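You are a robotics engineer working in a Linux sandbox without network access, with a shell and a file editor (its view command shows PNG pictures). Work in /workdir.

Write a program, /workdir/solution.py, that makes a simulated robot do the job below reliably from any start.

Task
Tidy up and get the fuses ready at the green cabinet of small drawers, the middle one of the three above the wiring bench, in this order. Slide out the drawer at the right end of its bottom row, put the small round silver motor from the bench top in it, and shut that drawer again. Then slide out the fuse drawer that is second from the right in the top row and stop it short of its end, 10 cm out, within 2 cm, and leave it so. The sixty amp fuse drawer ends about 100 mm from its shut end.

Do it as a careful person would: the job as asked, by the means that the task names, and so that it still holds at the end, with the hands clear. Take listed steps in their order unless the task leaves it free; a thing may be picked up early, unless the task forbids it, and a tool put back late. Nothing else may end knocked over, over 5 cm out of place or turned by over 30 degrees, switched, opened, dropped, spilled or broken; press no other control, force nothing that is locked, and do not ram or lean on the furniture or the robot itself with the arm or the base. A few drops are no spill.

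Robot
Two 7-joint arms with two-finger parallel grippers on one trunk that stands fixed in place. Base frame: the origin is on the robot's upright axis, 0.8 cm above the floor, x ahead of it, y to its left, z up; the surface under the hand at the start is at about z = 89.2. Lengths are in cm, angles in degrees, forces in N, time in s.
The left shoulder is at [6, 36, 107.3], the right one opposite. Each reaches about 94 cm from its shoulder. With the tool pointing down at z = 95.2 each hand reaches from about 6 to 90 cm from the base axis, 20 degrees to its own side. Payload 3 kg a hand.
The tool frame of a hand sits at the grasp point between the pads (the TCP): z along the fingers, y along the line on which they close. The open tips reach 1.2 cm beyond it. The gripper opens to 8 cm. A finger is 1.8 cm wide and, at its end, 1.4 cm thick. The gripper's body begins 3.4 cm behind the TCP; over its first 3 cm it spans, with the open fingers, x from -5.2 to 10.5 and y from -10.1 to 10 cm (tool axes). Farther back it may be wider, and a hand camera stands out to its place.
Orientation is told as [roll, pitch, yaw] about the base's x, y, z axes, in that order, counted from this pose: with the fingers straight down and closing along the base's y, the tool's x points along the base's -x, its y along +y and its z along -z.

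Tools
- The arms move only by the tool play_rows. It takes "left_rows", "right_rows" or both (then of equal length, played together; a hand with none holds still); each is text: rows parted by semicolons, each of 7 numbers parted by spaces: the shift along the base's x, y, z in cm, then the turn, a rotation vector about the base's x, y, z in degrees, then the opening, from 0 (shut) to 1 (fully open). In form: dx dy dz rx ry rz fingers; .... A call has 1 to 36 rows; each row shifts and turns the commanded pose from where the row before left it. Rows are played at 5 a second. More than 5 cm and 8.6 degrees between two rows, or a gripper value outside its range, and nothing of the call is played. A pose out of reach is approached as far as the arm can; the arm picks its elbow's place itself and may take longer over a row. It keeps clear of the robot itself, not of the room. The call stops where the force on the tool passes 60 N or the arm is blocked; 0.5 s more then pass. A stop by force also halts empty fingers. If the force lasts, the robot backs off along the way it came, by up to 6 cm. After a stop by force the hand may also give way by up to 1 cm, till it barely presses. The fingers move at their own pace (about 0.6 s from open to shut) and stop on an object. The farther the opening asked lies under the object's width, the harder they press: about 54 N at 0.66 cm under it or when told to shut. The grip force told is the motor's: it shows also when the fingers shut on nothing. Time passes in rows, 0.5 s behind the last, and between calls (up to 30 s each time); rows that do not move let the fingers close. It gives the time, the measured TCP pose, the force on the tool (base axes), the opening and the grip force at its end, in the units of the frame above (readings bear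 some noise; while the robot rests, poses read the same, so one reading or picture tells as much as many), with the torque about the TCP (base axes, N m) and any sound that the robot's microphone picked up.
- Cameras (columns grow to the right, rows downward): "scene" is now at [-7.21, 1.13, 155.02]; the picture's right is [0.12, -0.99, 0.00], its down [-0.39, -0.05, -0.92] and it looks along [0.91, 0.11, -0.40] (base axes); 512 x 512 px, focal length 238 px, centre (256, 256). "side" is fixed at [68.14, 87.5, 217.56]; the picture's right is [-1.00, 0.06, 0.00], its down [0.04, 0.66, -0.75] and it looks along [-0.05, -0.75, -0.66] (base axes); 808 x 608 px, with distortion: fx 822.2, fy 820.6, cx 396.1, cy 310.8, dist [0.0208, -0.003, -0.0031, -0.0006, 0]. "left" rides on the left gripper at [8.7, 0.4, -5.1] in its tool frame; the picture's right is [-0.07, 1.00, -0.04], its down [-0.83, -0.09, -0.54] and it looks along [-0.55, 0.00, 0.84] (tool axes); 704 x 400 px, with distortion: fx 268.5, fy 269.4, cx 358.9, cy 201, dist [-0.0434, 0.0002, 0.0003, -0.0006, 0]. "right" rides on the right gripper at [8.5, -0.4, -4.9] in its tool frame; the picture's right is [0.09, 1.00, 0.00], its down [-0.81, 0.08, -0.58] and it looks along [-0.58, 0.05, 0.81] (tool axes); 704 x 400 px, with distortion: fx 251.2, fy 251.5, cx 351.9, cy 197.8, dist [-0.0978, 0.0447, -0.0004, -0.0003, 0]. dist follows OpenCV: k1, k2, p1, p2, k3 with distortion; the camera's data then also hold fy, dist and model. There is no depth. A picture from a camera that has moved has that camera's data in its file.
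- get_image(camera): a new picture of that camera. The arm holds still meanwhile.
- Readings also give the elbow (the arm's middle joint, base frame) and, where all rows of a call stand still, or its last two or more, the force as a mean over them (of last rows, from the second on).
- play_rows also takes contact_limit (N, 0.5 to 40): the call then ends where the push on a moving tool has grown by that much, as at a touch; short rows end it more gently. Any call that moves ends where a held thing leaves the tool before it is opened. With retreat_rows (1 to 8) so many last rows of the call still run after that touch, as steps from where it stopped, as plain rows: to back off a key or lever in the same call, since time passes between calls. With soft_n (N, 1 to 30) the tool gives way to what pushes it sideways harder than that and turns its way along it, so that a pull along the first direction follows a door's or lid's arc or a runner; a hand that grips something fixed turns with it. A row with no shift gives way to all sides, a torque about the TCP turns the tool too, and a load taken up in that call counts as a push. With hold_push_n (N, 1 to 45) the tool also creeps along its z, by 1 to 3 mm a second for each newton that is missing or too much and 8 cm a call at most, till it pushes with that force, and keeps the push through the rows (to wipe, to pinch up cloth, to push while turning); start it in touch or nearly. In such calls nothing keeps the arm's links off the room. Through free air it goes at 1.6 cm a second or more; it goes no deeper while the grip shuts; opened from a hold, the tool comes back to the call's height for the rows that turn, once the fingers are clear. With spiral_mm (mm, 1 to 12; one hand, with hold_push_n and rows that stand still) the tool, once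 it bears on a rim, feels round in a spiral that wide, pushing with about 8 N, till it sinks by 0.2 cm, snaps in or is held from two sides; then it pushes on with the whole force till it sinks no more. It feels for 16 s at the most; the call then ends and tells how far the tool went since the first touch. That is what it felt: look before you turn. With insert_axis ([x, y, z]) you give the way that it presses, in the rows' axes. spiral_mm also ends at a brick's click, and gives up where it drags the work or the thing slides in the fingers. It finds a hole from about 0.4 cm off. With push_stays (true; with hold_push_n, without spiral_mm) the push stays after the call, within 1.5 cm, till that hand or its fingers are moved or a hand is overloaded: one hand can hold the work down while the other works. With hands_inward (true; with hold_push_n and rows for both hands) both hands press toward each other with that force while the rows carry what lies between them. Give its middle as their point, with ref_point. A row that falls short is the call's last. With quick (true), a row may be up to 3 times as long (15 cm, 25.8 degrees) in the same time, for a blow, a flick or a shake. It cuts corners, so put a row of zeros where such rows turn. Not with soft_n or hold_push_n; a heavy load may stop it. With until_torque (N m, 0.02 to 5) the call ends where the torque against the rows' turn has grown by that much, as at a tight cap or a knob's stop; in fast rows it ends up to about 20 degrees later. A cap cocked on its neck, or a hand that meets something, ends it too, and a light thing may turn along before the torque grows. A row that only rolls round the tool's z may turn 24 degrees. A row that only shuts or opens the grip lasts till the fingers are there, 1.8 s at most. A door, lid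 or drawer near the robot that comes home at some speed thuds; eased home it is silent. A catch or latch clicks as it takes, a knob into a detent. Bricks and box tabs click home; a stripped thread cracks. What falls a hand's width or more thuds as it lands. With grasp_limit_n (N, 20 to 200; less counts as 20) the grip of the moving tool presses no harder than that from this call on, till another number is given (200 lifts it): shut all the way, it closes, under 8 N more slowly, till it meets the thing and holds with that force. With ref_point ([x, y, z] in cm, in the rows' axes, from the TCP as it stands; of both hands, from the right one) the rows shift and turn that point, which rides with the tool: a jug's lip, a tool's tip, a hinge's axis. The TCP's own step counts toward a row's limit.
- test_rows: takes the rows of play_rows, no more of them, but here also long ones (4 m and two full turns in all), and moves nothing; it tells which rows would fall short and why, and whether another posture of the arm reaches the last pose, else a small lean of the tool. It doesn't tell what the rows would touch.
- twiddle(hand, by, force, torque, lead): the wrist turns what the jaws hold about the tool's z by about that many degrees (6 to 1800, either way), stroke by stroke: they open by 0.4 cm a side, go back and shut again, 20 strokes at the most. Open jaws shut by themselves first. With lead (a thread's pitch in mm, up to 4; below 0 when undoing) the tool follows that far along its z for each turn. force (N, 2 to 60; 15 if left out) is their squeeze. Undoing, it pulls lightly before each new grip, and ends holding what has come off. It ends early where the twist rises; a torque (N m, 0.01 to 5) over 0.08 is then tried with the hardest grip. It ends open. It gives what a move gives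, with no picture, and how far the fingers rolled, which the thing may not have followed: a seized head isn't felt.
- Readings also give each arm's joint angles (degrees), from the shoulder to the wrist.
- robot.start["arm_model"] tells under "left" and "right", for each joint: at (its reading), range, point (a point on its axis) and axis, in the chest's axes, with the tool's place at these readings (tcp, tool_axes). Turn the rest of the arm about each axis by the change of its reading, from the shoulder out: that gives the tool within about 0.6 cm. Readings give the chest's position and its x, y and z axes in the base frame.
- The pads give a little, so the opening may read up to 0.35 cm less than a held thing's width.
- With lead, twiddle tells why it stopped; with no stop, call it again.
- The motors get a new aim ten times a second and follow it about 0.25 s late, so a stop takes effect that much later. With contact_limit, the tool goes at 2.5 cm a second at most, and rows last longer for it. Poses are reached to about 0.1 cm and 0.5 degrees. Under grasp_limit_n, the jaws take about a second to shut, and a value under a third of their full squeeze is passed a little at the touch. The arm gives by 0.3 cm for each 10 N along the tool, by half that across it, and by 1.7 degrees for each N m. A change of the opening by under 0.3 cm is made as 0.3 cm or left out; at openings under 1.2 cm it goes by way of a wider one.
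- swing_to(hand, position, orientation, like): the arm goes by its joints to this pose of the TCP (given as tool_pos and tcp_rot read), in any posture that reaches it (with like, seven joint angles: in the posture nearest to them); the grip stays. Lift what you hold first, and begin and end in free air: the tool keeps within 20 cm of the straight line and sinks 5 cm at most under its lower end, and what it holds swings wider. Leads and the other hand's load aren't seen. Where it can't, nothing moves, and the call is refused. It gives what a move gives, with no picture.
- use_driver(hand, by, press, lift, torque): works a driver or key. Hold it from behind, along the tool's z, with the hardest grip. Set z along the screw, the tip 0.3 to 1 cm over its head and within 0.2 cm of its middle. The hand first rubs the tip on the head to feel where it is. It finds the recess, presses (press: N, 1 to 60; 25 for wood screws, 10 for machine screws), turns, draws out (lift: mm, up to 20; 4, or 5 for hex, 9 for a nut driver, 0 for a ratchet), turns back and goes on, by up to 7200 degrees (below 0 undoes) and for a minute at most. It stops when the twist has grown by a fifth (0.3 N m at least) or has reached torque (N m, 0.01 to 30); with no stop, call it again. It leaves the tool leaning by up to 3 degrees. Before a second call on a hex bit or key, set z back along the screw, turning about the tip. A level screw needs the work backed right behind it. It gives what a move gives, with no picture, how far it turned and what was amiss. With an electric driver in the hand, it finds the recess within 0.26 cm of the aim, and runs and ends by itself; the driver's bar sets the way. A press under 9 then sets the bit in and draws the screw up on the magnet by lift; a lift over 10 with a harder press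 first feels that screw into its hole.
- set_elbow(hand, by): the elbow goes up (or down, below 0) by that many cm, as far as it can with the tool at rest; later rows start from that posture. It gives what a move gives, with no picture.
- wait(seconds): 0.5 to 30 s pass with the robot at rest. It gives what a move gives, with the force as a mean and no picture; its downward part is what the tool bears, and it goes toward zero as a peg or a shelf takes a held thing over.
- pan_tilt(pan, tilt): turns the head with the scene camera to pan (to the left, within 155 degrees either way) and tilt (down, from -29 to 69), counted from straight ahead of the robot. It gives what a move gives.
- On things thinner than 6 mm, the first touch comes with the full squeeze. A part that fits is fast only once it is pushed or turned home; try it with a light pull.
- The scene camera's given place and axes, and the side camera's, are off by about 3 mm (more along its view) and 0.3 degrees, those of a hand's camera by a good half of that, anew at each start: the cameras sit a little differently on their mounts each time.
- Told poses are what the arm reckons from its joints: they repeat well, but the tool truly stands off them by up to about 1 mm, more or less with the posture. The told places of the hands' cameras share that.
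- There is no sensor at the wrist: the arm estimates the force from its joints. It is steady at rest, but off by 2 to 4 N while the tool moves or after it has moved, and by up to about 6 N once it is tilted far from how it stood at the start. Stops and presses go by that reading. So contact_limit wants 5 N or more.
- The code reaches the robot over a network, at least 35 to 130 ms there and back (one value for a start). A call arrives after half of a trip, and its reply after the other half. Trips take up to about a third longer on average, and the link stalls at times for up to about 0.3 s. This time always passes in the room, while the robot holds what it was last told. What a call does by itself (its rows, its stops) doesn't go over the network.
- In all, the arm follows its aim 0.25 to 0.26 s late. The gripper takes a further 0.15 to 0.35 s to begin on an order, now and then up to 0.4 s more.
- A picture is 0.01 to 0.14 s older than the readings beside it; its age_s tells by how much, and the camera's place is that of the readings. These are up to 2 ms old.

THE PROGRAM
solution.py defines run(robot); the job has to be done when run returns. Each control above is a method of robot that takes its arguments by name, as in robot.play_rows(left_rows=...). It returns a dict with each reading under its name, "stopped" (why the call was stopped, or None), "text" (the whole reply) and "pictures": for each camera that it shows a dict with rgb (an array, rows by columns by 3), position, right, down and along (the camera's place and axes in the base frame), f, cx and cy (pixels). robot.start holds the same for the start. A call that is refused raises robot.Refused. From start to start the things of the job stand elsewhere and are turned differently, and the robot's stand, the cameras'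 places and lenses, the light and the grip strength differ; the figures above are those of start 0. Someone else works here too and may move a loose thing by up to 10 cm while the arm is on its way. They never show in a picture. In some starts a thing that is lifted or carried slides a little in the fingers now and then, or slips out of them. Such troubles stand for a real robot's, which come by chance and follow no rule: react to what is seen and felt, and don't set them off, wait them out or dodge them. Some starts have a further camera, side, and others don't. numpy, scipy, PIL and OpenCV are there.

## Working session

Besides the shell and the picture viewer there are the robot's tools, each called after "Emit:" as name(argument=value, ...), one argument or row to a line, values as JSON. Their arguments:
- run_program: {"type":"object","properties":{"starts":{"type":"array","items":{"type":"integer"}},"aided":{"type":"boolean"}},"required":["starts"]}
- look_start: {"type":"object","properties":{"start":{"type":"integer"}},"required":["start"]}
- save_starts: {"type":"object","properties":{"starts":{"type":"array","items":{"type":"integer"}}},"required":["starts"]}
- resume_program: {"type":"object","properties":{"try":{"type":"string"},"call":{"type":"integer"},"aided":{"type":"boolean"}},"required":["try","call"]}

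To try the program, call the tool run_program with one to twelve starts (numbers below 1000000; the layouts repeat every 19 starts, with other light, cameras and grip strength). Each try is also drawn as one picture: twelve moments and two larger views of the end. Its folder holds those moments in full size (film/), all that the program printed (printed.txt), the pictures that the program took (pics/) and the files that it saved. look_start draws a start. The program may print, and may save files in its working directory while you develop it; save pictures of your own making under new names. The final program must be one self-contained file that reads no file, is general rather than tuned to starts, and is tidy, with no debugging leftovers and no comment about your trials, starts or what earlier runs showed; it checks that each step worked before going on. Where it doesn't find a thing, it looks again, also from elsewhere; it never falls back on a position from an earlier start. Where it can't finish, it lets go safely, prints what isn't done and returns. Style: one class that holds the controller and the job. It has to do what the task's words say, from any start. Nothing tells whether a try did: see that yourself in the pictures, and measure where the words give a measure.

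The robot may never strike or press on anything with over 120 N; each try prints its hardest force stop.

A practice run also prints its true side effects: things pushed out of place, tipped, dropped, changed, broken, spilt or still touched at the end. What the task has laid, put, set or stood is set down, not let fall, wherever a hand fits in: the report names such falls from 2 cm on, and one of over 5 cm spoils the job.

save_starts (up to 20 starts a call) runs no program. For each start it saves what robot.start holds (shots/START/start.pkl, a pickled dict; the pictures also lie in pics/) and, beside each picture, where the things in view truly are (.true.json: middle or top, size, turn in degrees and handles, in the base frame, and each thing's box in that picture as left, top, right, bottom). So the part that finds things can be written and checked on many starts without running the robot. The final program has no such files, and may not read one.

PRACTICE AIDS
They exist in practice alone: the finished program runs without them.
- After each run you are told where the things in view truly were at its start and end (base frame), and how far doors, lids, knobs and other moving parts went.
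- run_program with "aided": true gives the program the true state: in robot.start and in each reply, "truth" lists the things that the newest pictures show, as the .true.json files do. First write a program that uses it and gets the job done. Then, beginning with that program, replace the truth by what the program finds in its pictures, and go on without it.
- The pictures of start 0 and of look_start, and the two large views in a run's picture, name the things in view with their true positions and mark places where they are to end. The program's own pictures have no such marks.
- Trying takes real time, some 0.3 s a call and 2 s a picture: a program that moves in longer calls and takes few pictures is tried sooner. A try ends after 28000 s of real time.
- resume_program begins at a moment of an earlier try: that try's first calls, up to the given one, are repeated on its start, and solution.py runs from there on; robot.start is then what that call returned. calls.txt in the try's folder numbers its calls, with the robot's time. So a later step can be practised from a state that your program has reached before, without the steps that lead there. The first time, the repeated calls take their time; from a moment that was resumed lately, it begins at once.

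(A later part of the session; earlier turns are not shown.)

View /workdir/pics/s0.png

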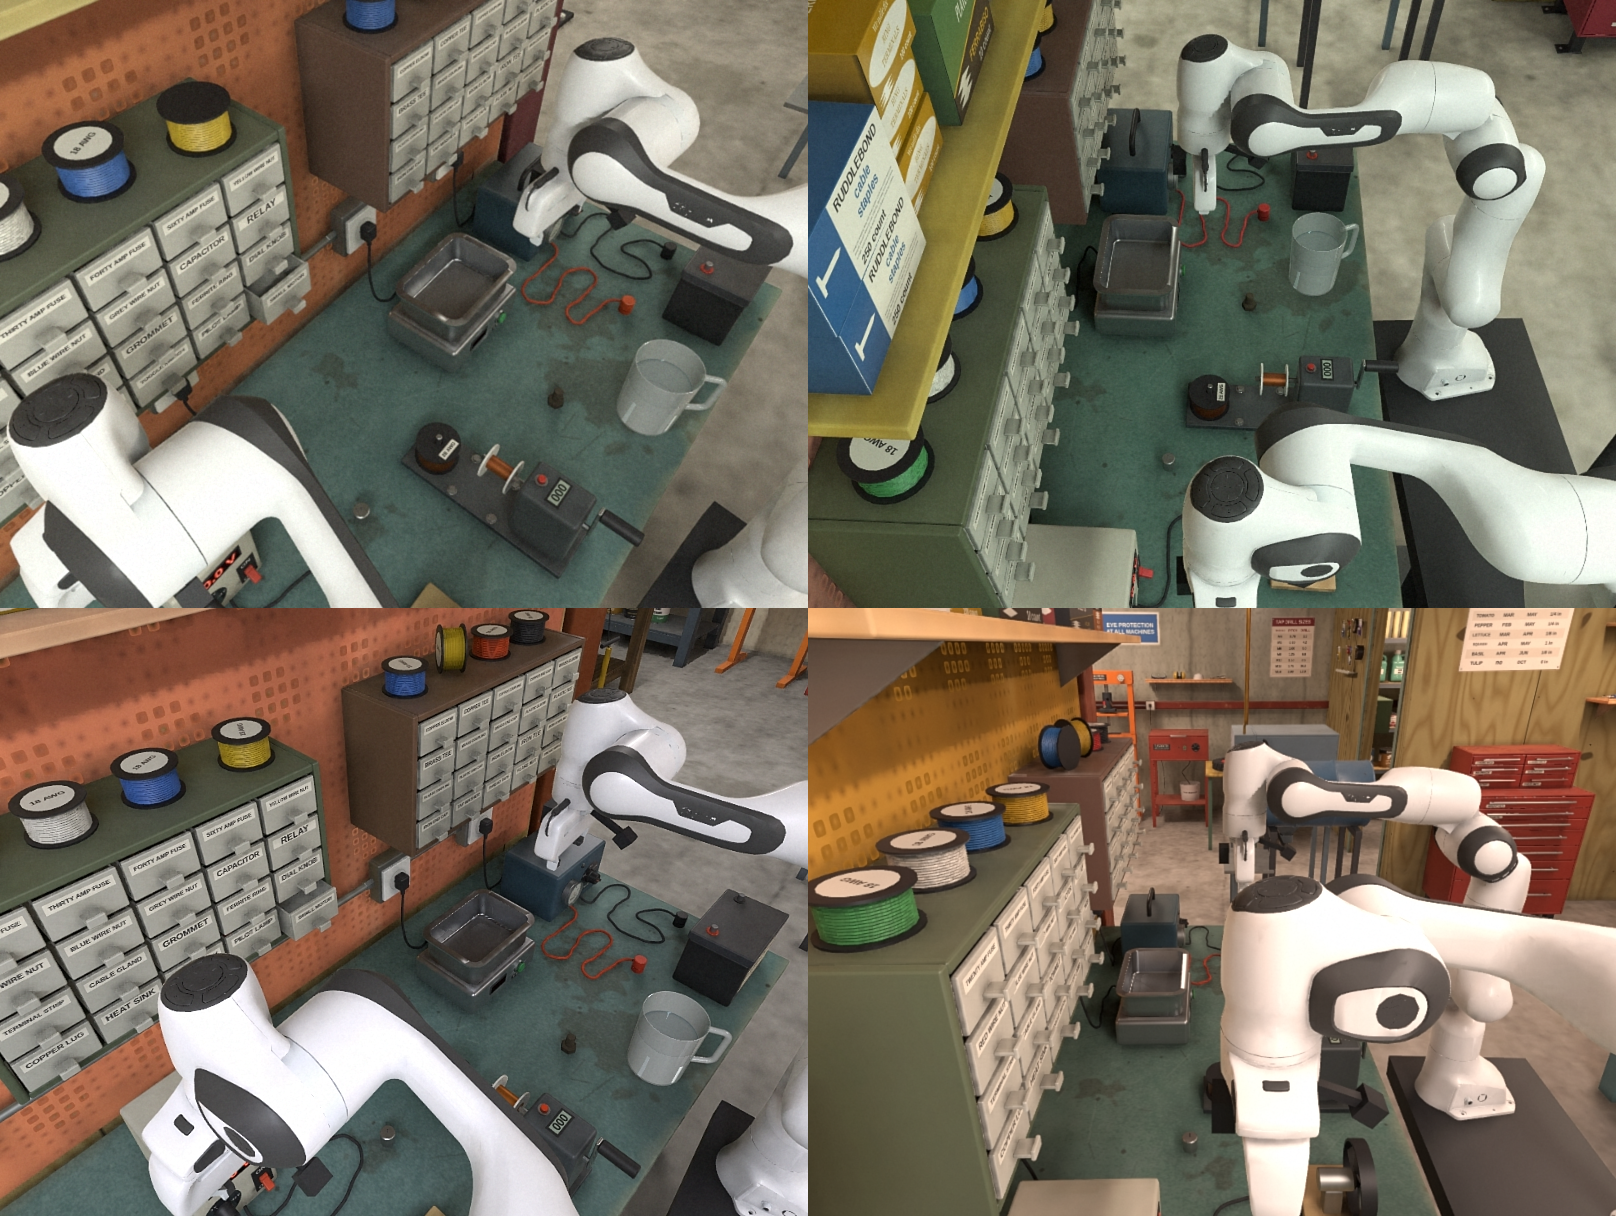

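```bash
cd /workdir; cat > rel.py <<'E'
import json,pickle,glob,sys,os,numpy as np
for s in sorted(int(x) for x in os.listdir('shots')):
    T={}
    for f in glob.glob(f'shots/{s}/pics/*.true.json'):
        for t in json.load(open(f))['things']: T[t['name']]=t
    a=T['small motor drawer']; ax=np.array(a['axis']);ax/=np.linalg.norm(ax)
    o=np.array(a['handles'][0])-ax*a['now']
    R=np.array([-ax,np.cross([0,0,1],-ax),[0,0,1]])
    print(s,[(n,np.round(R@(np.array(t['centre'])-o),1).tolist()) for n,t in T.items() if 'drawer' not in n or 'sixty' in n])
E
python3 rel.py
mkdir -p dev; cat > dev/lib.py <<'E'
import numpy as np, cv2, pickle, os
from scipy.spatial.transform import Rotation as Rot
DOWN=np.diag([-1.,1.,-1.])
def ori(r,p,y): return Rot.from_euler('xyz',[r,p,y],degrees=True)
class R_:
    def __init__(s,robot):
        s.r=robot; s.s=robot.start; s.n=0
    def pos(s,h): return np.array(s.s[h+'_tool_pos'],float)
    def rot(s,h): return ori(*s.s[h+'_tcp_rot'])
    def show(s,h,tag=''):
        print(tag,h,'t',s.s['clock'],s.s[h+'_tool_pos'],s.s[h+'_tcp_rot'],'F',s.s[h+'_wrist_force'],'w',s.s[h+'_gripper_width'],s.s[h+'_grasp_force'],'q',s.s[h+'_joint angles'],'stop',s.s.get('stopped'),list(s.s.get('pictures',{})))
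    def move(s,h,p,rot=None,g=1,step=4.,astep=8.,still=0,tag='',**kw):
        d=np.array(p,float)-s.pos(h)
        rv=np.zeros(3) if rot is None else (rot*s.rot(h).inv()).as_rotvec(degrees=True)
        n=int(max(1,np.ceil(np.linalg.norm(d)/step),np.ceil(np.linalg.norm(rv)/astep)))
        row=' '.join('%.4f'%v for v in [*(d/n),*(rv/n),g])
        rows=[row]*n+['0 0 0 0 0 0 %f'%g]*still
        s.s=s.r.play_rows(**{h+'_rows':';'.join(rows)},**kw); s.show(h,tag)
        return s.s
    def pic(s,c,name):
        o=s.r.get_image(camera=c); p=o['pictures'][c]
        pickle.dump(o,open(name+'.pkl','wb'))
        return p
def truth(o): 
    t=o['truth']
    if isinstance(t,dict): t=t['things']
    return {x['name']:x for x in t}
E
cat > dev/e1.py <<'E'
def run(robot):
    r=R_(robot); print(os.getcwd()); print(type(robot.start['truth']))
    T=truth(robot.start)
    a=T['small motor drawer']; ax=np.array(a['axis']);ax/=np.linalg.norm(ax); H=np.array(a['handles'][0])
    yaw=np.degrees(np.arctan2(-ax[1],-ax[0])); L=np.cross([0,0,1],-ax); U=np.array([0,0,1.])
    r.move('left',[42,45,118],ori(0,0,0)); print(r.s['text']); print(r.s.keys())
    r.move('right',[45,-36,122],ori(0,-30,0))
    o=robot.pan_tilt(pan=5,tilt=12); print(o['text'][-200:],list(o.get('pictures',{})))
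    r.pic('scene','sc')
    r.move('right',H+ax*20-U*3+L*0,ori(0,-70,yaw)); r.pic('right','r0')
    r.move('right',H+ax*20+U*10+L*10,ori(0,-70,yaw)); r.pic('right','r1')
    r.move('right',H+ax*10,ori(0,-90,yaw)); r.pic('right','r2')
    r.move('right',H+ax*4,ori(0,-90,yaw)); r.pic('right','r3')
    r.move('right',H+ax*4-L*7+U*8.5,ori(0,-90,yaw)); r.pic('right','r4')
    r.move('right',H+ax*4+U*8.5,ori(0,-90,yaw)); r.pic('right','r5')
    r.pic('side','sd')
    r.move('right',H+ax*4+U*18.6+L*9.5,ori(0,-90,yaw)); r.pic('right','r6')
    r.move('right',H+ax*18+U*18.6+L*9.5,ori(0,-90,yaw)); r.pic('right','r7')
    r.move('right',[55,-36,130],ori(0,-90,0))
    M=np.array(T['small motor']['centre'])
    r.move('left',M+[-8,0,25],ori(0,0,0)); r.pic('left','l0')
    r.move('left',M+[0,0,15],ori(0,0,0)); r.pic('left','l1')
    r.move('left',M+[0,0,8],ori(0,0,0)); r.pic('left','l2')
    r.pic('side','sd2'); r.pic('scene','sc2')
E
cat dev/lib.py dev/e1.py > solution.py
```

```text
0 [('small motor', [-16.0, 4.0, -38.6]), ('sixty amp fuse drawer', [8.4, 9.5, 18.9])]
1 [('small motor', [-17.4, 5.0, -38.7]), ('sixty amp fuse drawer', [8.5, 9.5, 18.8])]
2 [('small motor', [-13.7, 1.3, -38.6]), ('sixty amp fuse drawer', [8.4, 9.5, 18.8])]
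3 [('small motor', [-19.2, 3.5, -38.7]), ('sixty amp fuse drawer', [8.5, 9.5, 18.8])]
4 [('small motor', [-13.9, 1.4, -38.7]), ('sixty amp fuse drawer', [8.6, 9.4, 18.9]), ('terminal strip', [4.7, 37.9, 5.5])]
5 [('small motor', [-18.3, 3.7, -38.5]), ('sixty amp fuse drawer', [8.4, 9.6, 18.9]), ('red wire nut', [8.8, 36.7, 12.3])]
6 [('small motor', [-13.0, 4.6, -38.7]), ('sixty amp fuse drawer', [8.4, 9.5, 18.8])]
7 [('small motor', [-16.1, 4.3, -38.7]), ('sixty amp fuse drawer', [8.4, 9.6, 18.8]), ('coil winder crank', [-36.0, -12.2, -28.3])]
8 [('small motor', [-17.7, 5.1, -38.7]), ('sixty amp fuse drawer', [8.5, 9.4, 18.9])]
9 [('small motor', [-17.1, 4.6, -38.6]), ('sixty amp fuse drawer', [8.5, 9.5, 18.9]), ('terminal strip', [4.6, 37.9, 5.5])]
10 [('small motor', [-16.3, 4.3, -38.6]), ('sixty amp fuse drawer', [8.5, 9.5, 18.8]), ('copper lug', [9.5, 39.2, -0.9]), ('terminal strip', [9.9, 38.1, 5.5])]
11 [('small motor', [-18.4, 4.9, -38.7]), ('sixty amp fuse drawer', [8.5, 9.5, 18.9]), ('copper elbow', [6.1, -31.2, 18.2])]
12 [('small motor', [-17.5, 3.2, -38.8]), ('sixty amp fuse drawer', [8.4, 9.5, 18.8])]
13 [('small motor', [-17.1, 3.8, -38.5]), ('sixty amp fuse drawer', [8.4, 9.5, 18.9])]
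14 [('small motor', [-15.2, 0.5, -38.7]), ('sixty amp fuse drawer', [8.4, 9.5, 18.8]), ('coil winder reset button', [-39.3, -12.0, -24.5]), ('terminal strip', [9.8, 38.2, 5.5]), ('coil winder crank', [-36.0, -12.0, -28.3])]
15 [('small motor', [-17.1, 3.8, -38.6]), ('sixty amp fuse drawer', [8.5, 9.6, 18.8])]
16 [('small motor', [-11.6, 4.7, -38.6]), ('sixty amp fuse drawer', [8.5, 9.6, 18.8]), ('brass coupling', [6.0, -40.4, 12.0])]
17 [('small motor', [-17.3, 3.0, -38.6]), ('sixty amp fuse drawer', [8.4, 9.6, 18.9])]
18 [('small motor', [-16.7, 4.8, -38.8]), ('sixty amp fuse drawer', [8.5, 9.5, 18.8]), ('copper elbow', [6.1, -31.1, 18.1]), ('coil winder crank', [-36.0, -12.0, -28.3])]
19 [('small motor', [-16.0, 4.0, -38.6]), ('sixty amp fuse drawer', [8.4, 9.5, 18.9]), ('coil winder crank', [-36.0, -12.0, -28.2]), ('bench power supply voltage dial', [-11.8, 31.0, -34.6])]
```

Emit:
run_program(
  starts=[3],
  aided=true,
)

```text
start 3: the program ran to its end; ended at 33 s after 30 calls; force stops 0; side effects: none; picture: runs/002_start3/film.png
truly, at the start (base frame, cm): small motor drawer middle [85.5, 5.0, 131.2], slid to 2.63 (shut 0.0, open 13.3); small motor middle [60.9, 10.8, 92.3], turned -103.0 degrees; small motor drawer compartment top [86.7, 4.9, 129.6], turned -95.0 degrees; sixty amp fuse drawer middle [89.0, 14.3, 149.8], slid to 0.0 (shut 0.0, open 13.3); tap washer drawer middle [84.7, -35.5, 131.2], slid to 0.0 (shut 0.0, open 13.3); thread tape drawer middle [83.9, -45.0, 131.2], slid to 0.0 (shut 0.0, open 13.3); plastic end cap drawer middle [84.7, -35.5, 137.4], slid to 0.0 (shut 0.0, open 13.3); iron elbow drawer middle [83.9, -45.0, 137.4], slid to 0.0 (shut 0.0, open 13.3); iron end cap drawer middle [85.5, -26.0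, 131.2], slid to 0.0 (shut 0.0, open 13.3); brass coupling drawer middle [84.7, -35.5, 143.6], slid to 0.0 (shut 0.0, open 13.3); plastic coupling drawer middle [85.5, -26.0, 137.4], slid to 0.0 (shut 0.0, open 13.3); brass end cap drawer middle [83.9, -45.0, 143.6], slid to 0.0 (shut 0.0, open 13.3); flare nut drawer middle [83.1, -54.4, 131.2], slid to 0.0 (shut 0.0, open 13.3); iron tee drawer middle [83.1, -54.4, 137.4], slid to 0.0 (shut 0.0, open 13.3); brass tee drawer middle [85.5, -26.0, 143.6], slid to 0.0 (shut 0.0, open 13.3); heat sink drawer middle [90.6, 33.3, 131.2], slid to 0.0 (shut 0.0, open 13.3)
truly, at the end (base frame, cm): small motor drawer middle [85.5, 5.0, 131.2], slid to 2.63 (shut 0.0, open 13.3); small motor middle [52.3, 9.6, 92.3], turned -103.0 degrees; small motor drawer compartment top [86.7, 4.9, 129.6], turned -95.0 degrees; sixty amp fuse drawer middle [89.0, 14.3, 149.8], slid to 0.0 (shut 0.0, open 13.3); magnet wire spool middle [58.0, -4.6, 94.4], turned -95.0 degrees; bench power supply output switch middle [70.1, 30.2, 95.2], turned to -0.0 degrees (shut 0.0, open 50.0); supply connector lead middle [60.0, 30.9, 91.2]; coil winder crank middle [42.7, -3.3, 102.7], turned to 0.0 degrees (shut 0.0, open 360.0); test fan middle [42.8, 23.8, 95.6], turned -95.0 degrees; test fan rotor middle [39.7, 24.1, 98.8], turned to 0.0 degrees (shut 0.0, open 360.0); coil winder reset button middle [39.5, -3.0, 106.5], slid to -0.0 (shut 0.0, open 0.4); bench power supply voltage dial middle [70.7, 37.5, 96.3], turned to 0.0 degrees (shut 0.0, open 180.0); tap washer drawer middle [84.7, -35.5, 131.2], slid to 0.0 (shut 0.0, open 13.3); thread tape drawer middle [83.9, -45.0, 131.2], slid to 0.0 (shut 0.0, open 13.3); plastic end cap drawer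 middle [84.7, -35.5, 137.4], slid to 0.0 (shut 0.0, open 13.3); bench power supply middle [81.8, 33.5, 98.8], turned -95.0 degrees
truly, parts that move: small motor drawer slides from 0 (shut) to 133 (open) mm: 26.3 at the start, 26.3 to 26.3 on the way, 26.3 at the end; sixty amp fuse drawer slides from 0 (shut) to 133 (open) mm: 0 at the start, 0 to 0 on the way, 0 at the end; tap washer drawer slides from 0 (shut) to 133 (open) mm: 0 at the start, 0 to 0 on the way, 0 at the end; thread tape drawer slides from 0 (shut) to 133 (open) mm: 0 at the start, 0 to 0 on the way, 0 at the end; plastic end cap drawer slides from 0 (shut) to 133 (open) mm: 0 at the start, 0 to 0 on the way, 0 at the end; iron elbow drawer slides from 0 (shut) to 133 (open) mm: 0 at the start, 0 to 0 on the way, 0 at the end; iron end cap drawer slides from 0 (shut) to 133 (open) mm: 0 at the start, 0 to 0 on the way, 0 at the end; brass coupling drawer slides from 0 (shut) to 133 (open) mm: 0 at the start, 0 to 0 on the way, 0 at the end
t_tcp_rot', 'left_wrist_force', 'left_moment', 'left_gripper_width', 'left_grasp_force', 'left_joint angles', 'left_elbow', 'right_tool_pos', 'right_tcp_rot', 'right_wrist_force', 'right_moment', 'right_gripper_width', 'right_grasp_force', 'right_joint angles', 'right_elbow', "left joints allow a turn about the tool's z of", 'chest position', 'chest axes', 'head pan, tilt', 'truth', 'pictures'])
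 right t 4.0 [45.05, -35.9, 122.04] [0.0, -29.9, -0.1] F [0.6, -1.3, 1.2] w 8.0 0.0 q [-0.1, -48.4, 0.2, 148.8, 0.2, 49.7, 0.1] stop None []
 -48.4, 0.2, 148.8, 0.2, 49.7, 0.1]
right_elbow: [-12.1, -35.89, 134.5]
chest position: [0.01, 0.02, 107.31]
chest axes: [[1.0, 0.0, 0.0], [0.0, 1.0, 0.0], [0.0, 0.0, 1.0]]
head pan, tilt: [5.0, 11.9] []
 right t 9.1 [57.01, 7.34, 128.06] [-0.3, -70.0, -4.8] F [2.4, -0.8, 0.2] w 8.0 0.0 q [-52.1, -42.9, 79.8, 111.2, -16.3, 23.3, 64.2] stop None []
 right t 10.9 [58.18, 17.55, 140.98] [-0.5, -69.9, -4.7] F [1.4, -1.9, -1.0] w 8.0 0.0 q [-77.6, -42.1, 98.6, 67.4, -8.7, 49.7, 54.3] stop None []
 right t 13.4 [67.11, 6.77, 131.01] [-179.3, -89.7, 174.3] F [1.8, -1.5, 1.6] w 8.0 0.1 q [-76.5, -61.5, 82.2, 100.2, -15.0, 6.0, 75.4] stop None []
 right t 14.7 [73.07, 6.19, 130.96] [55.5, -89.6, -60.7] F [0.4, -2.3, 0.3] w 8.0 0.2 q [-88.7, -60.0, 88.6, 88.9, -13.8, 7.0, 74.0] stop None []
 right t 16.0 [72.53, -0.78, 139.48] [-73.6, -89.7, 68.5] F [2.0, -1.1, 0.7] w 8.0 0.1 q [-86.8, -47.9, 85.9, 91.6, -16.9, 4.8, 64.4] stop None []
 right t 17.1 [73.12, 6.1, 139.54] [126.2, -89.5, -131.5] F [1.8, -2.8, 0.0] w 8.0 0.0 q [-92.5, -51.9, 91.4, 78.2, -13.7, 14.2, 65.7] stop None []
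 right t 18.8 [73.6, 12.61, 146.34] [-131.1, -89.8, 126.0] F [2.8, -0.6, -0.1] w 8.0 0.0 q [-120.9, -55.7, 109.2, 27.6, -5.8, 41.4, 55.6] stop None []
 right t 21.2 [60.13, 16.86, 149.58] [-141.0, -89.7, 136.0] F [2.5, -1.6, 0.1] w 8.0 0.1 q [-83.6, -48.6, 90.4, 61.3, -13.2, 38.0, 59.5] stop None []
 right t 26.2 [54.98, -35.97, 129.88] [128.4, -90.0, -128.5] F [1.3, -1.4, 0.6] w 8.0 0.2 q [-65.6, -68.8, 53.1, 145.5, 136.9, 38.5, -88.2] stop None []
 left t 28.6 [52.91, 10.76, 117.35] [0.1, 0.2, -0.2] F [0.0, 0.0, -0.3] w 8.0 0.1 q [9.6, -5.5, 17.9, 109.4, 1.7, 76.0, 26.8] stop None []
 left t 30.9 [60.95, 10.9, 107.31] [0.1, 0.2, -0.2] F [-0.3, 0.6, -2.0] w 8.0 0.0 q [8.9, 10.1, 16.7, 105.6, -3.3, 64.9, 26.6] stop None []
 left t 32.7 [60.91, 10.76, 100.3] [0.2, -0.4, 0.3] F [0.5, -0.5, -0.1] w 8.0 0.1 q [9.5, 13.9, 16.2, 111.5, -5.1, 55.1, 28.5] stop None []
```

```bash
cd /workdir; ls runs/002_start3 runs/002_start3/*/; head -c 1800 runs/002_start3/printed.txt; cut -c1-150 runs/002_start3/calls.txt | head -12
cat > mont.py <<'E'
import sys
from PIL import Image
out=sys.argv[1]; cols=int(sys.argv[2]); sc=float(sys.argv[3]); ims=[Image.open(f) for f in sys.argv[4:]]
ims=[i.resize((int(i.width*sc),int(i.height*sc)),Image.LANCZOS) for i in ims]
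w=max(i.width for i in ims);h=max(i.height for i in ims)
W=Image.new('RGB',(w*cols,h*((len(ims)+cols-1)//cols)))
for k,i in enumerate(ims): W.paste(i,((k%cols)*w,(k//cols)*h))
W.save(out)
E
python3 mont.py pics/a.png 2 1 runs/002_start3/pics/*right.png
```

```text
runs/002_start3:
calls.txt
film
film.png
l0.pkl
l1.pkl
l2.pkl
pics
printed.txt
r0.pkl
r1.pkl
r2.pkl
r3.pkl
r4.pkl
r5.pkl
r6.pkl
r7.pkl
sc.pkl
sc2.pkl
sd.pkl
sd2.pkl
solution.py

runs/002_start3/film/:
00_0s.png
01_5s.png
02_5s.png
03_5s.png
04_11s.png
05_16s.png
06_16s.png
07_21s.png
08_29s.png
09_33s.png
10_33s.png
11_33s.png

runs/002_start3/pics/:
000_left.json
000_left.png
000_right.json
000_right.png
000_scene.json
000_scene.png
000_side.json
000_side.png
005_scene.json
005_scene.png
007_right.json
007_right.png
010_right.json
010_right.png
012_right.json
012_right.png
014_right.json
014_right.png
017_right.json
017_right.png
019_right.json
019_right.png
020_side.json
020_side.png
022_right.json
022_right.png
025_right.json
025_right.png
029_left.json
029_left.png
031_left.json
031_left.png
033_left.json
033_left.png
034_side.json
034_side.png
035_scene.json
035_scene.png
/workdir/runs/002_start3
<class 'list'>
 left t 1.8 [41.95, 44.99, 117.95] [-0.2, -0.2, 0.1] F [0.5, 0.8, -0.8] w 8.0 0.0 q [-3.4, -34.9, -8.4, 135.6, -4.7, 78.8, -9.3] stop None []
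clock: 1.8
left_tool_pos: [41.95, 44.99, 117.95]
left_tcp_rot: [-0.2, -0.2, 0.1]
left_wrist_force: [0.5, 0.8, -0.8]
left_moment: [-0.07, 0.1, 0.06]
left_gripper_width: 8.0
left_grasp_force: 0.0
left_joint angles: [-3.4, -34.9, -8.4, 135.6, -4.7, 78.8, -9.3]
left_elbow: [-5.39, 36.51, 137.9]
right_tool_pos: [57.38, -36.04, 130.68]
right_tcp_rot: [0.1, -0.1, 0.1]
right_wrist_force: [1.0, -0.2, 0.2]
right_moment: [-0.03, -0.02, -0.03]
right_gripper_width: 8.0
right_grasp_force: 0.0
right_joint angles: [-0.1, -5.7, 0.1, 90.3, 0.1, 95.3, -0.2]
right_elbow: [11.1, -36.0, 139.59]
left joints allow a turn about the tool's z of: [260.0, -200.0]
chest position: [0.02, 0.01, 107.31]
chest axes: [[1.0, 0.0, -0.0001], [0.0, 1.0, 0.0001], [0.0001, -0.0001, 1.0]]
head pan, tilt: [1.1, 18.5]
dict_keys(['stopped', 'text', 'clock', 'left_tool_pos', 'left_tcp_rot', 'left_wrist_force', 'left_moment', 'left_gripper_width', 'left_grasp_force', 'left_joint angles', 'left_elbow', 'right_tool_pos', 'right_tcp_rot', 'right_wrist_force', 'right_moment', 'right_gripper_width', 'right_grasp_force', 'right_joint angles', 'right_elbow', "left joints allow a turn about the tool's z of", 'chest position', 'chest axes', 'head pan, tilt', 'truth', 'pictures'])
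 right t 4.0 [45.05, -35.9, 122.04] [0.0, -29.9, -0.1] F [0.6, -1.3, 1.2] w 8.0 0.0 q [-0.1, -48.4, 0.2, 148.8, 0.2, 49.7, 0.1] stop None []
 -48.4, 0.2, 148.8, 0.2, 49.7, 0.1]
right_elbow: [-12.1, -35.89, 134.5]
chest position: [0.01, 0.02, 107.31]
chest axes: [[1.0, 0.0, 0.0], [0.0, 1.0, 0.0], [0.0, 0.0, 1.0]]
head pan, tilt: [5.0, 11.9] []
 right t 9.1 [57.01, 7.34, 1 1.8 s play_rows
2 4.0 s play_rows
3 5.2 s pan_tilt
4 5.3 s get_image
5 9.1 s play_rows
6 9.1 s get_image
7 10.9 s play_rows
8 11.0 s get_image
9 13.4 s play_rows
10 13.4 s get_image
11 14.7 s play_rows
12 14.8 s get_image
```

View /workdir/pics/a.png

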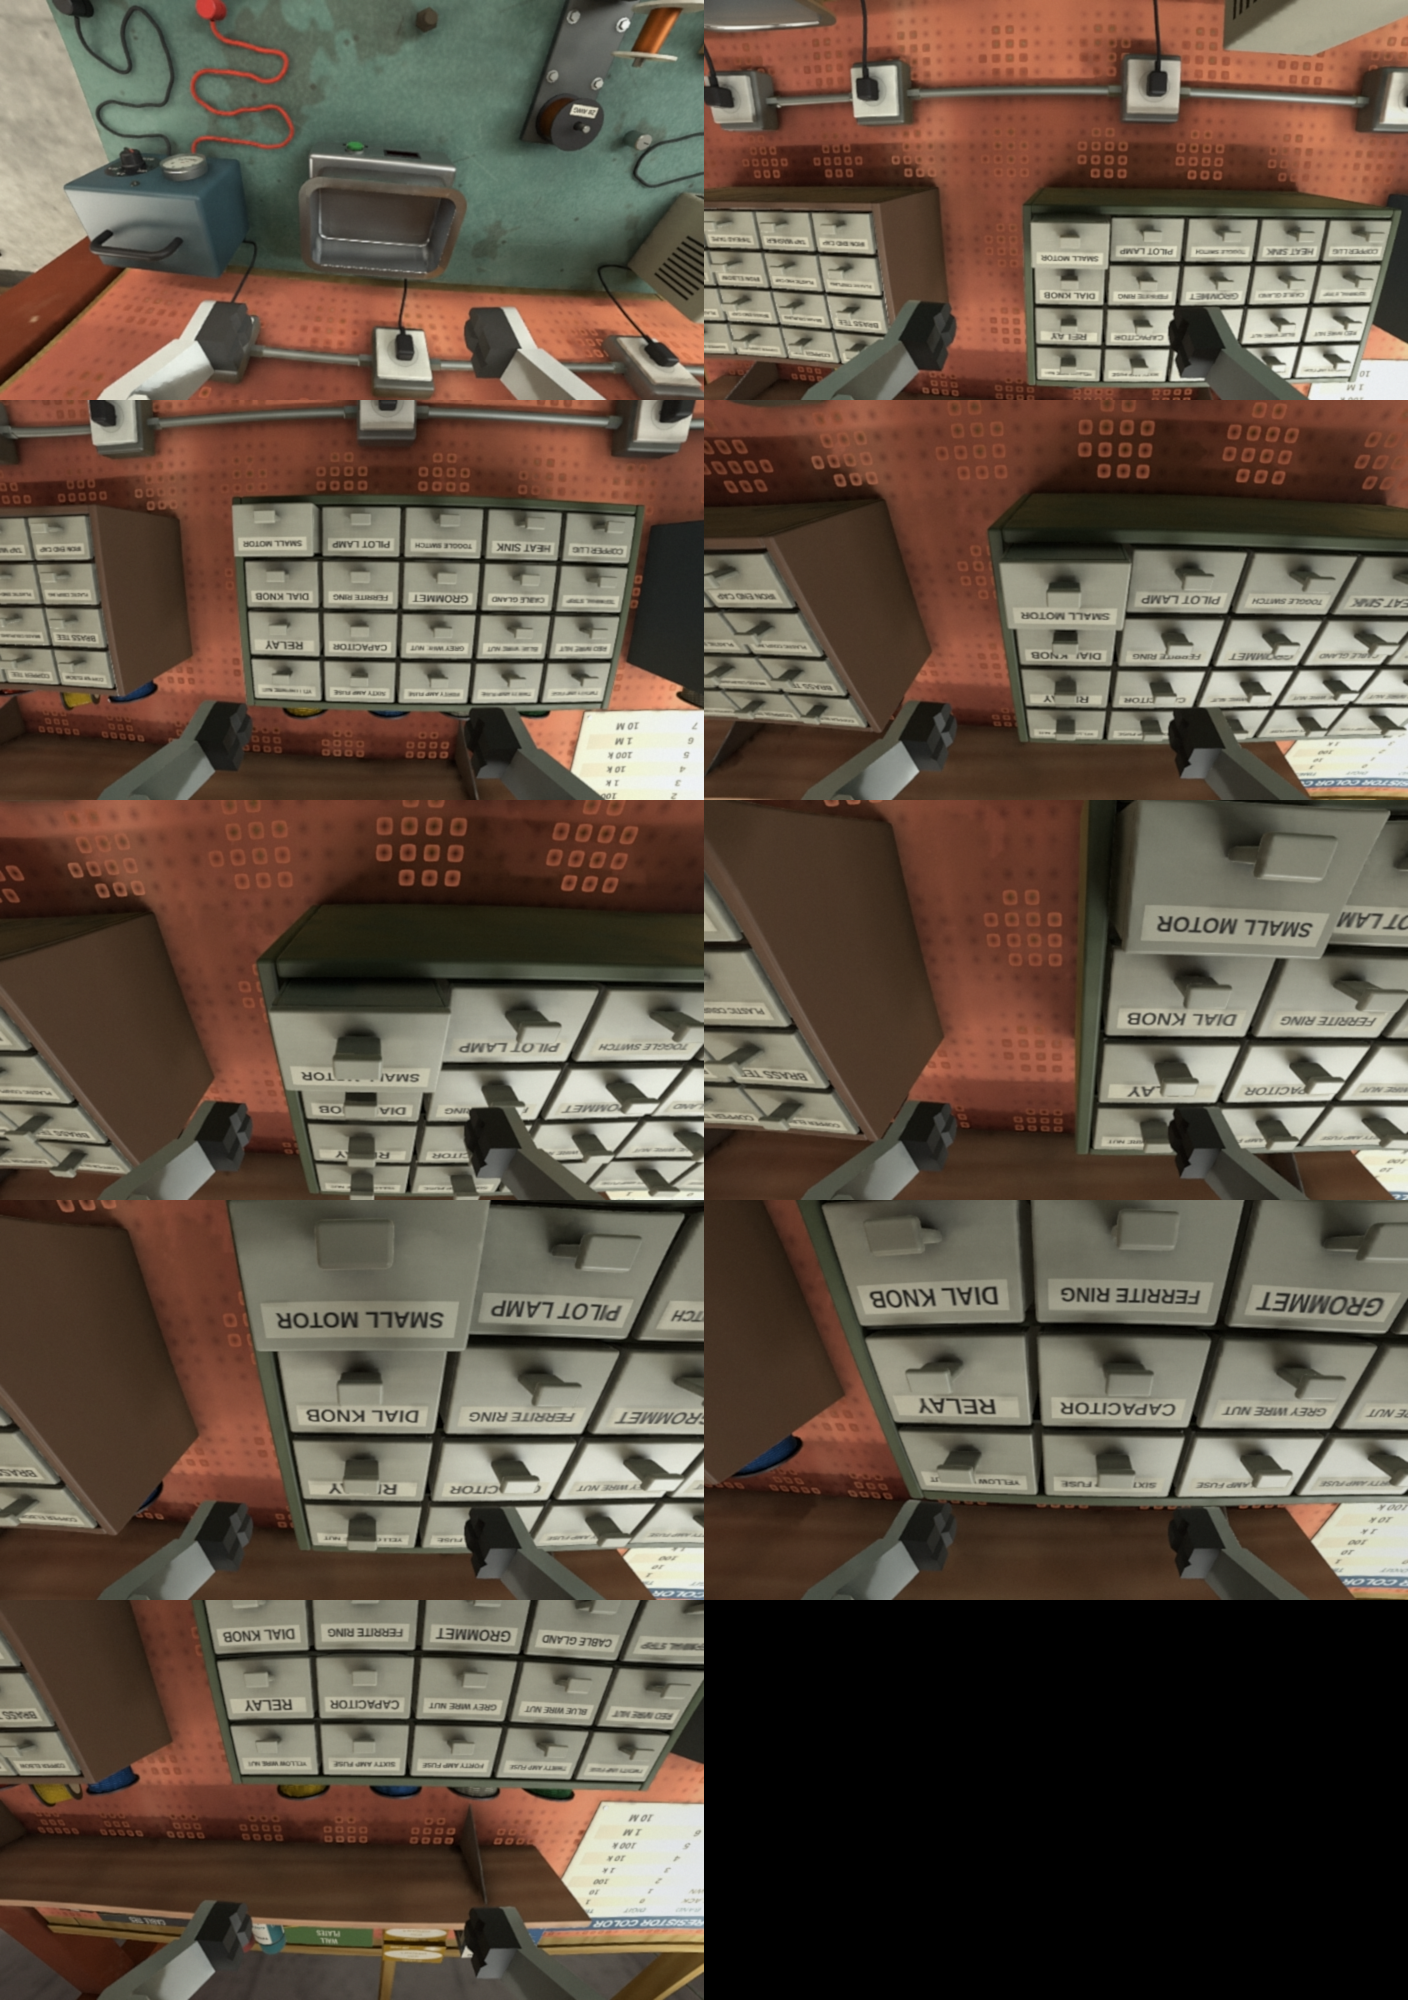

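```bash
cd /workdir; P=runs/002_start3/pics; python3 mont.py pics/a.png 2 1 $P/029_left.png $P/031_left.png $P/033_left.png $P/034_side.png $P/005_scene.png $P/020_side.png; python3 - <<'E'
import pickle
for n in ['r5','l1']:
    o=pickle.load(open(f'/workdir/runs/002_start3/{n}.pkl','rb'))
    print([k for k in o])
    for t in o['truth']:
        if 'drawer' not in t['name'] or 'motor' in t['name']: print(t)
E
```

```text
['stopped', 'text', 'taken', 'truth', 'pictures']
{'name': 'small motor drawer', 'centre': [85.5, 5.0, 131.2], 'handles': [[77.1, 5.8, 131.0]], 'moves': 'slides', 'axis': [-1.0, 0.09, 0.0], 'now': 2.63, 'shut_open': [0.0, 13.3]}
{'name': 'small motor', 'centre': [60.9, 10.8, 92.3], 'size': [2.8, 2.7, 3.0], 'yaw': -103.0, 'tilt': 0, 'foot_top_z': [90.8, 93.8]}
{'name': 'small motor drawer compartment', 'top': [86.7, 4.9, 129.6], 'size': [7.9, 14.0], 'yaw': -95.0}
{'name': 'relay', 'centre': [85.0, 7.0, 143.3], 'size': [2.8, 2.8, 2.6], 'yaw': 92.0, 'tilt': 0, 'foot_top_z': [142.0, 144.6]}
{'name': 'capacitor', 'centre': [85.8, 14.3, 143.7], 'size': [2.3, 2.3, 3.5], 'yaw': 118.0, 'tilt': 0, 'foot_top_z': [142.0, 145.4]}
{'name': 'ferrite ring', 'centre': [86.6, 14.5, 136.4], 'size': [2.7, 2.6, 1.2], 'yaw': -90.0, 'tilt': 0, 'foot_top_z': [135.8, 137.0]}
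{'name': 'small motor', 'centre': [87.3, 5.3, 131.1], 'size': [2.8, 2.7, 3.0], 'yaw': 12.0, 'tilt': 0, 'foot_top_z': [129.6, 132.6]}
{'name': 'capacitor', 'centre': [89.5, 13.8, 143.7], 'size': [2.3, 2.3, 3.5], 'yaw': 92.0, 'tilt': 0, 'foot_top_z': [142.0, 145.4]}
{'name': 'sixty amp fuse', 'centre': [90.0, 12.8, 148.6], 'size': [2.9, 2.2, 0.9], 'yaw': 91.0, 'tilt': 0, 'foot_top_z': [148.2, 149.1]}
['stopped', 'text', 'taken', 'truth', 'pictures']
{'name': 'small motor drawer', 'centre': [85.5, 5.0, 131.2], 'handles': [[77.1, 5.8, 131.0]], 'moves': 'slides', 'axis': [-1.0, 0.09, 0.0], 'now': 2.63, 'shut_open': [0.0, 13.3]}
{'name': 'small motor', 'centre': [60.9, 10.8, 92.3], 'size': [2.8, 2.7, 3.0], 'yaw': -103.0, 'tilt': 0, 'foot_top_z': [90.8, 93.8]}
{'name': 'small motor drawer compartment', 'top': [86.7, 4.9, 129.6], 'size': [7.9, 14.0], 'yaw': -95.0}
{'name': 'magnet wire spool', 'centre': [58.0, -4.6, 94.4], 'size': [8.0, 7.6, 4.5], 'yaw': -95.0, 'tilt': 0, 'foot_top_z': [92.2, 96.7]}
{'name': 'coil winder crank', 'centre': [42.7, -3.3, 102.7], 'handles': [[26.6, -1.9, 107.8]], 'moves': 'turns', 'axis': [1.0, -0.09, 0.0], 'pivot': [36.5, -2.8, 101.8], 'now': 0.0, 'shut_open': [0.0, 360.0]}
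{'name': 'bench power supply output switch', 'centre': [70.1, 30.2, 95.2], 'handles': [[69.7, 30.2, 94.9]], 'moves': 'turns', 'axis': [0.09, 1.0, 0.0], 'pivot': [71.5, 30.1, 95.8], 'now': -0.0, 'shut_open': [0.0, 50.0]}
{'name': 'coil winder reset button', 'centre': [39.5, -3.0, 106.5], 'handles': [[39.5, -3.0, 106.8]], 'moves': 'slides', 'axis': [0.0, 0.0, -1.0], 'now': -0.0, 'shut_open': [0.0, 0.4]}
{'name': 'supply connector lead', 'centre': [60.0, 30.9, 91.2], 'corners': [[71.6, 34.4, 92.0], [55.6, 45.5, 91.1], [40.2, 40.7, 92.7], [65.2, 14.7, 91.1]], 'top_z': 92.7}
{'name': 'test fan rotor', 'centre': [39.7, 24.1, 98.8], 'moves': 'turns', 'axis': [1.0, -0.09, 0.0], 'pivot': [40.8, 24.0, 98.8], 'now': 0.0, 'shut_open': [0.0, 360.0]}
{'name': 'test fan', 'centre': [42.8, 23.8, 95.6], 'size': [17.0, 11.0, 9.7], 'yaw': -95.0, 'tilt': 0, 'foot_top_z': [90.8, 100.5]}
{'name': 'bench power supply voltage dial', 'centre': [70.7, 37.5, 96.3], 'handles': [[70.3, 37.5, 96.3]], 'moves': 'turns', 'axis': [1.0, -0.09, 0.0], 'pivot': [72.1, 37.3, 96.3], 'now': 0.0, 'shut_open': [0.0, 180.0]}
```

View /workdir/pics/a.png

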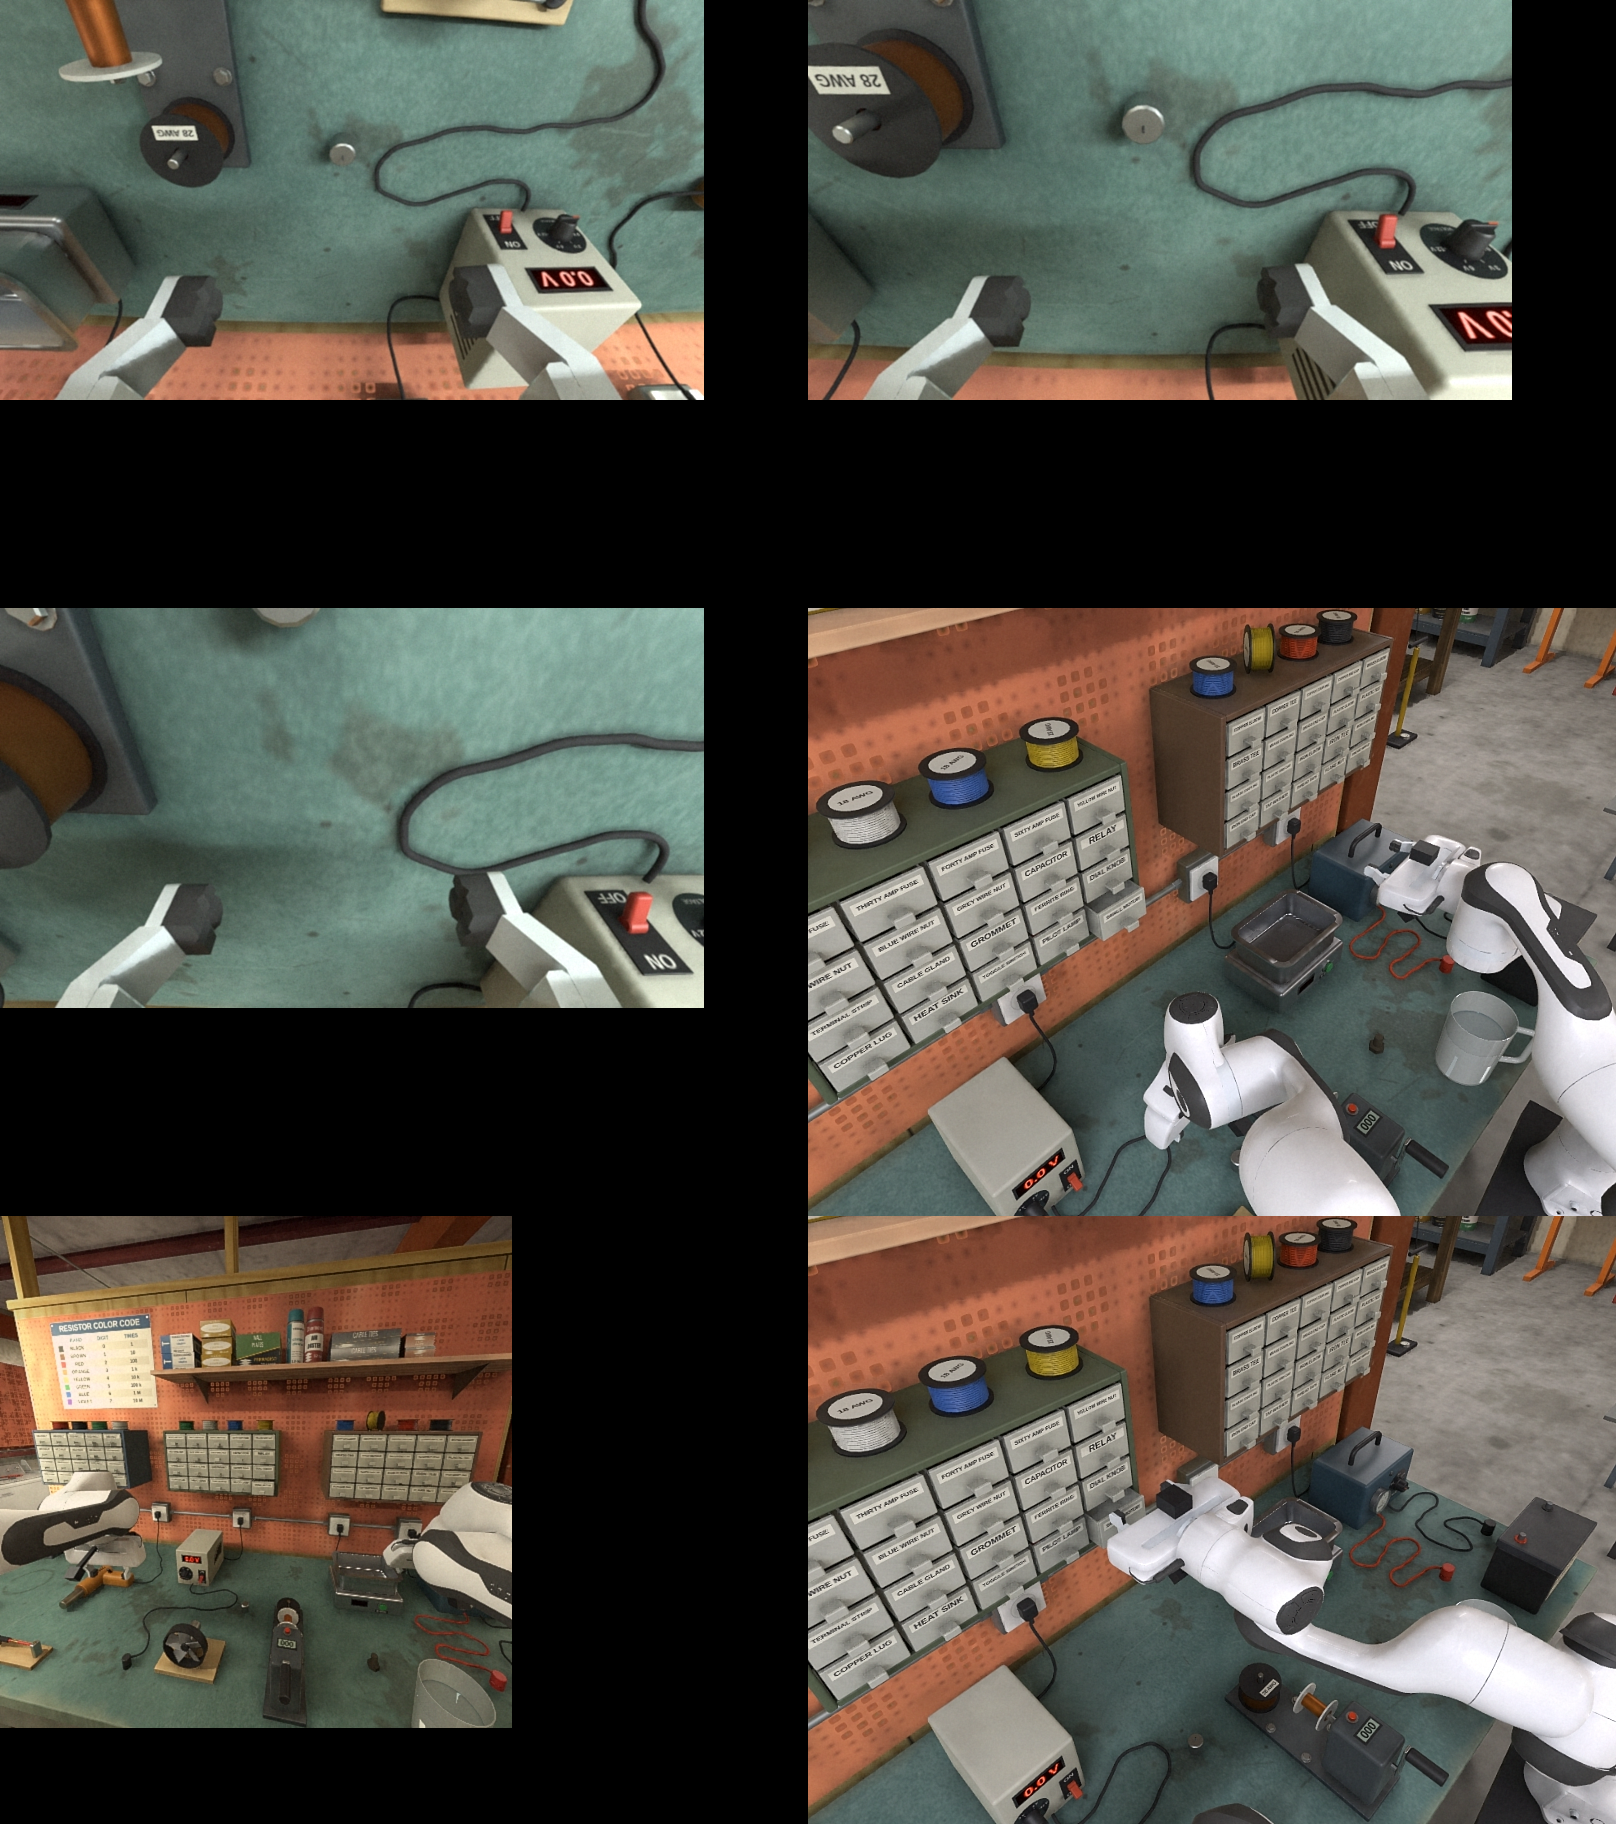

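```bash
cd /workdir; cat > dev/cam.py <<'E'
import numpy as np, cv2, pickle, json
from PIL import Image
class Cam:
    def __init__(s,p):
        s.rgb=np.asarray(p['rgb']); s.c=np.array(p['position'],float)
        s.R=np.array([p['right'],p['down'],p['along']],float)
        s.fx=p['f']; s.fy=p.get('fy',p['f']); s.cx=p['cx']; s.cy=p['cy']
        s.d=np.array(p.get('dist',[0]*5),float)
    def proj(s,P):
        q=(np.asarray(P,float)-s.c)@s.R.T
        x=q[...,0]/q[...,2]; y=q[...,1]/q[...,2]; r=x*x+y*y
        k1,k2,p1,p2,k3=s.d; k=1+r*(k1+r*(k2+r*k3))
        return np.stack([s.fx*(x*k+2*p1*x*y+p2*(r+2*x*x))+s.cx, s.fy*(y*k+p1*(r+2*y*y)+2*p2*x*y)+s.cy],-1)
    def ray(s,uv):
        K=np.array([[s.fx,0,s.cx],[0,s.fy,s.cy],[0,0,1.]])
        n=cv2.undistortPointsIter(np.array(uv,float).reshape(-1,1,2),K,s.d,None,None,(3,50,1e-9)).reshape(-1,2)
        d=np.c_[n,np.ones(len(n))]@s.R
        return d/np.linalg.norm(d,axis=1)[:,None]
    def warp(s,P):
        uv=s.proj(P).astype(np.float32)
        return cv2.remap(s.rgb,uv[...,0],uv[...,1],cv2.INTER_CUBIC)
def load(f):
    o=pickle.load(open(f,'rb')); return Cam(list(o['pictures'].values())[0]),o
def loadpng(f):
    p=json.load(open(f[:-4]+'.json')); p['rgb']=np.array(Image.open(f).convert('RGB')); return p
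def tri(obs):
    A=np.zeros((3,3));b=np.zeros(3)
    for c,uv in obs:
        d=c.ray(uv)[0];M=np.eye(3)-np.outer(d,d);A+=M;b+=M@c.c
    return np.linalg.solve(A,b)
E
cat > t1.py <<'E'
import sys; sys.path.insert(0,'dev')
from cam import *
H=np.array([77.1,5.8,131.0]); a=np.radians(-5.0); X=np.array([np.cos(a),np.sin(a),0]); L=np.array([-X[1],X[0],0]);U=np.array([0,0,1.])
rows=[]
for dep in [-0.15,2.3]:
  ims=[]
  for n in ['r3','r4','r5']:
    c,o=load(f'runs/002_start3/{n}.pkl')
    yy,zz=np.meshgrid(np.arange(6,-6,-0.025),np.arange(5,-3,-0.025))
    im=c.warp(H+X*dep+yy[...,None]*L+zz[...,None]*U)
    for k in range(0,480,40): im[::4,k]=(255,0,0) if k!=240 else (0,255,255)
    for k in range(0,320,40): im[k,::4]=(255,0,0) if k!=200 else (0,255,255)
    ims.append(im)
  rows.append(np.hstack(ims))
Image.fromarray(np.vstack(rows)).save('pics/a.png')
E
python3 t1.py
```

```text
(no output)
```

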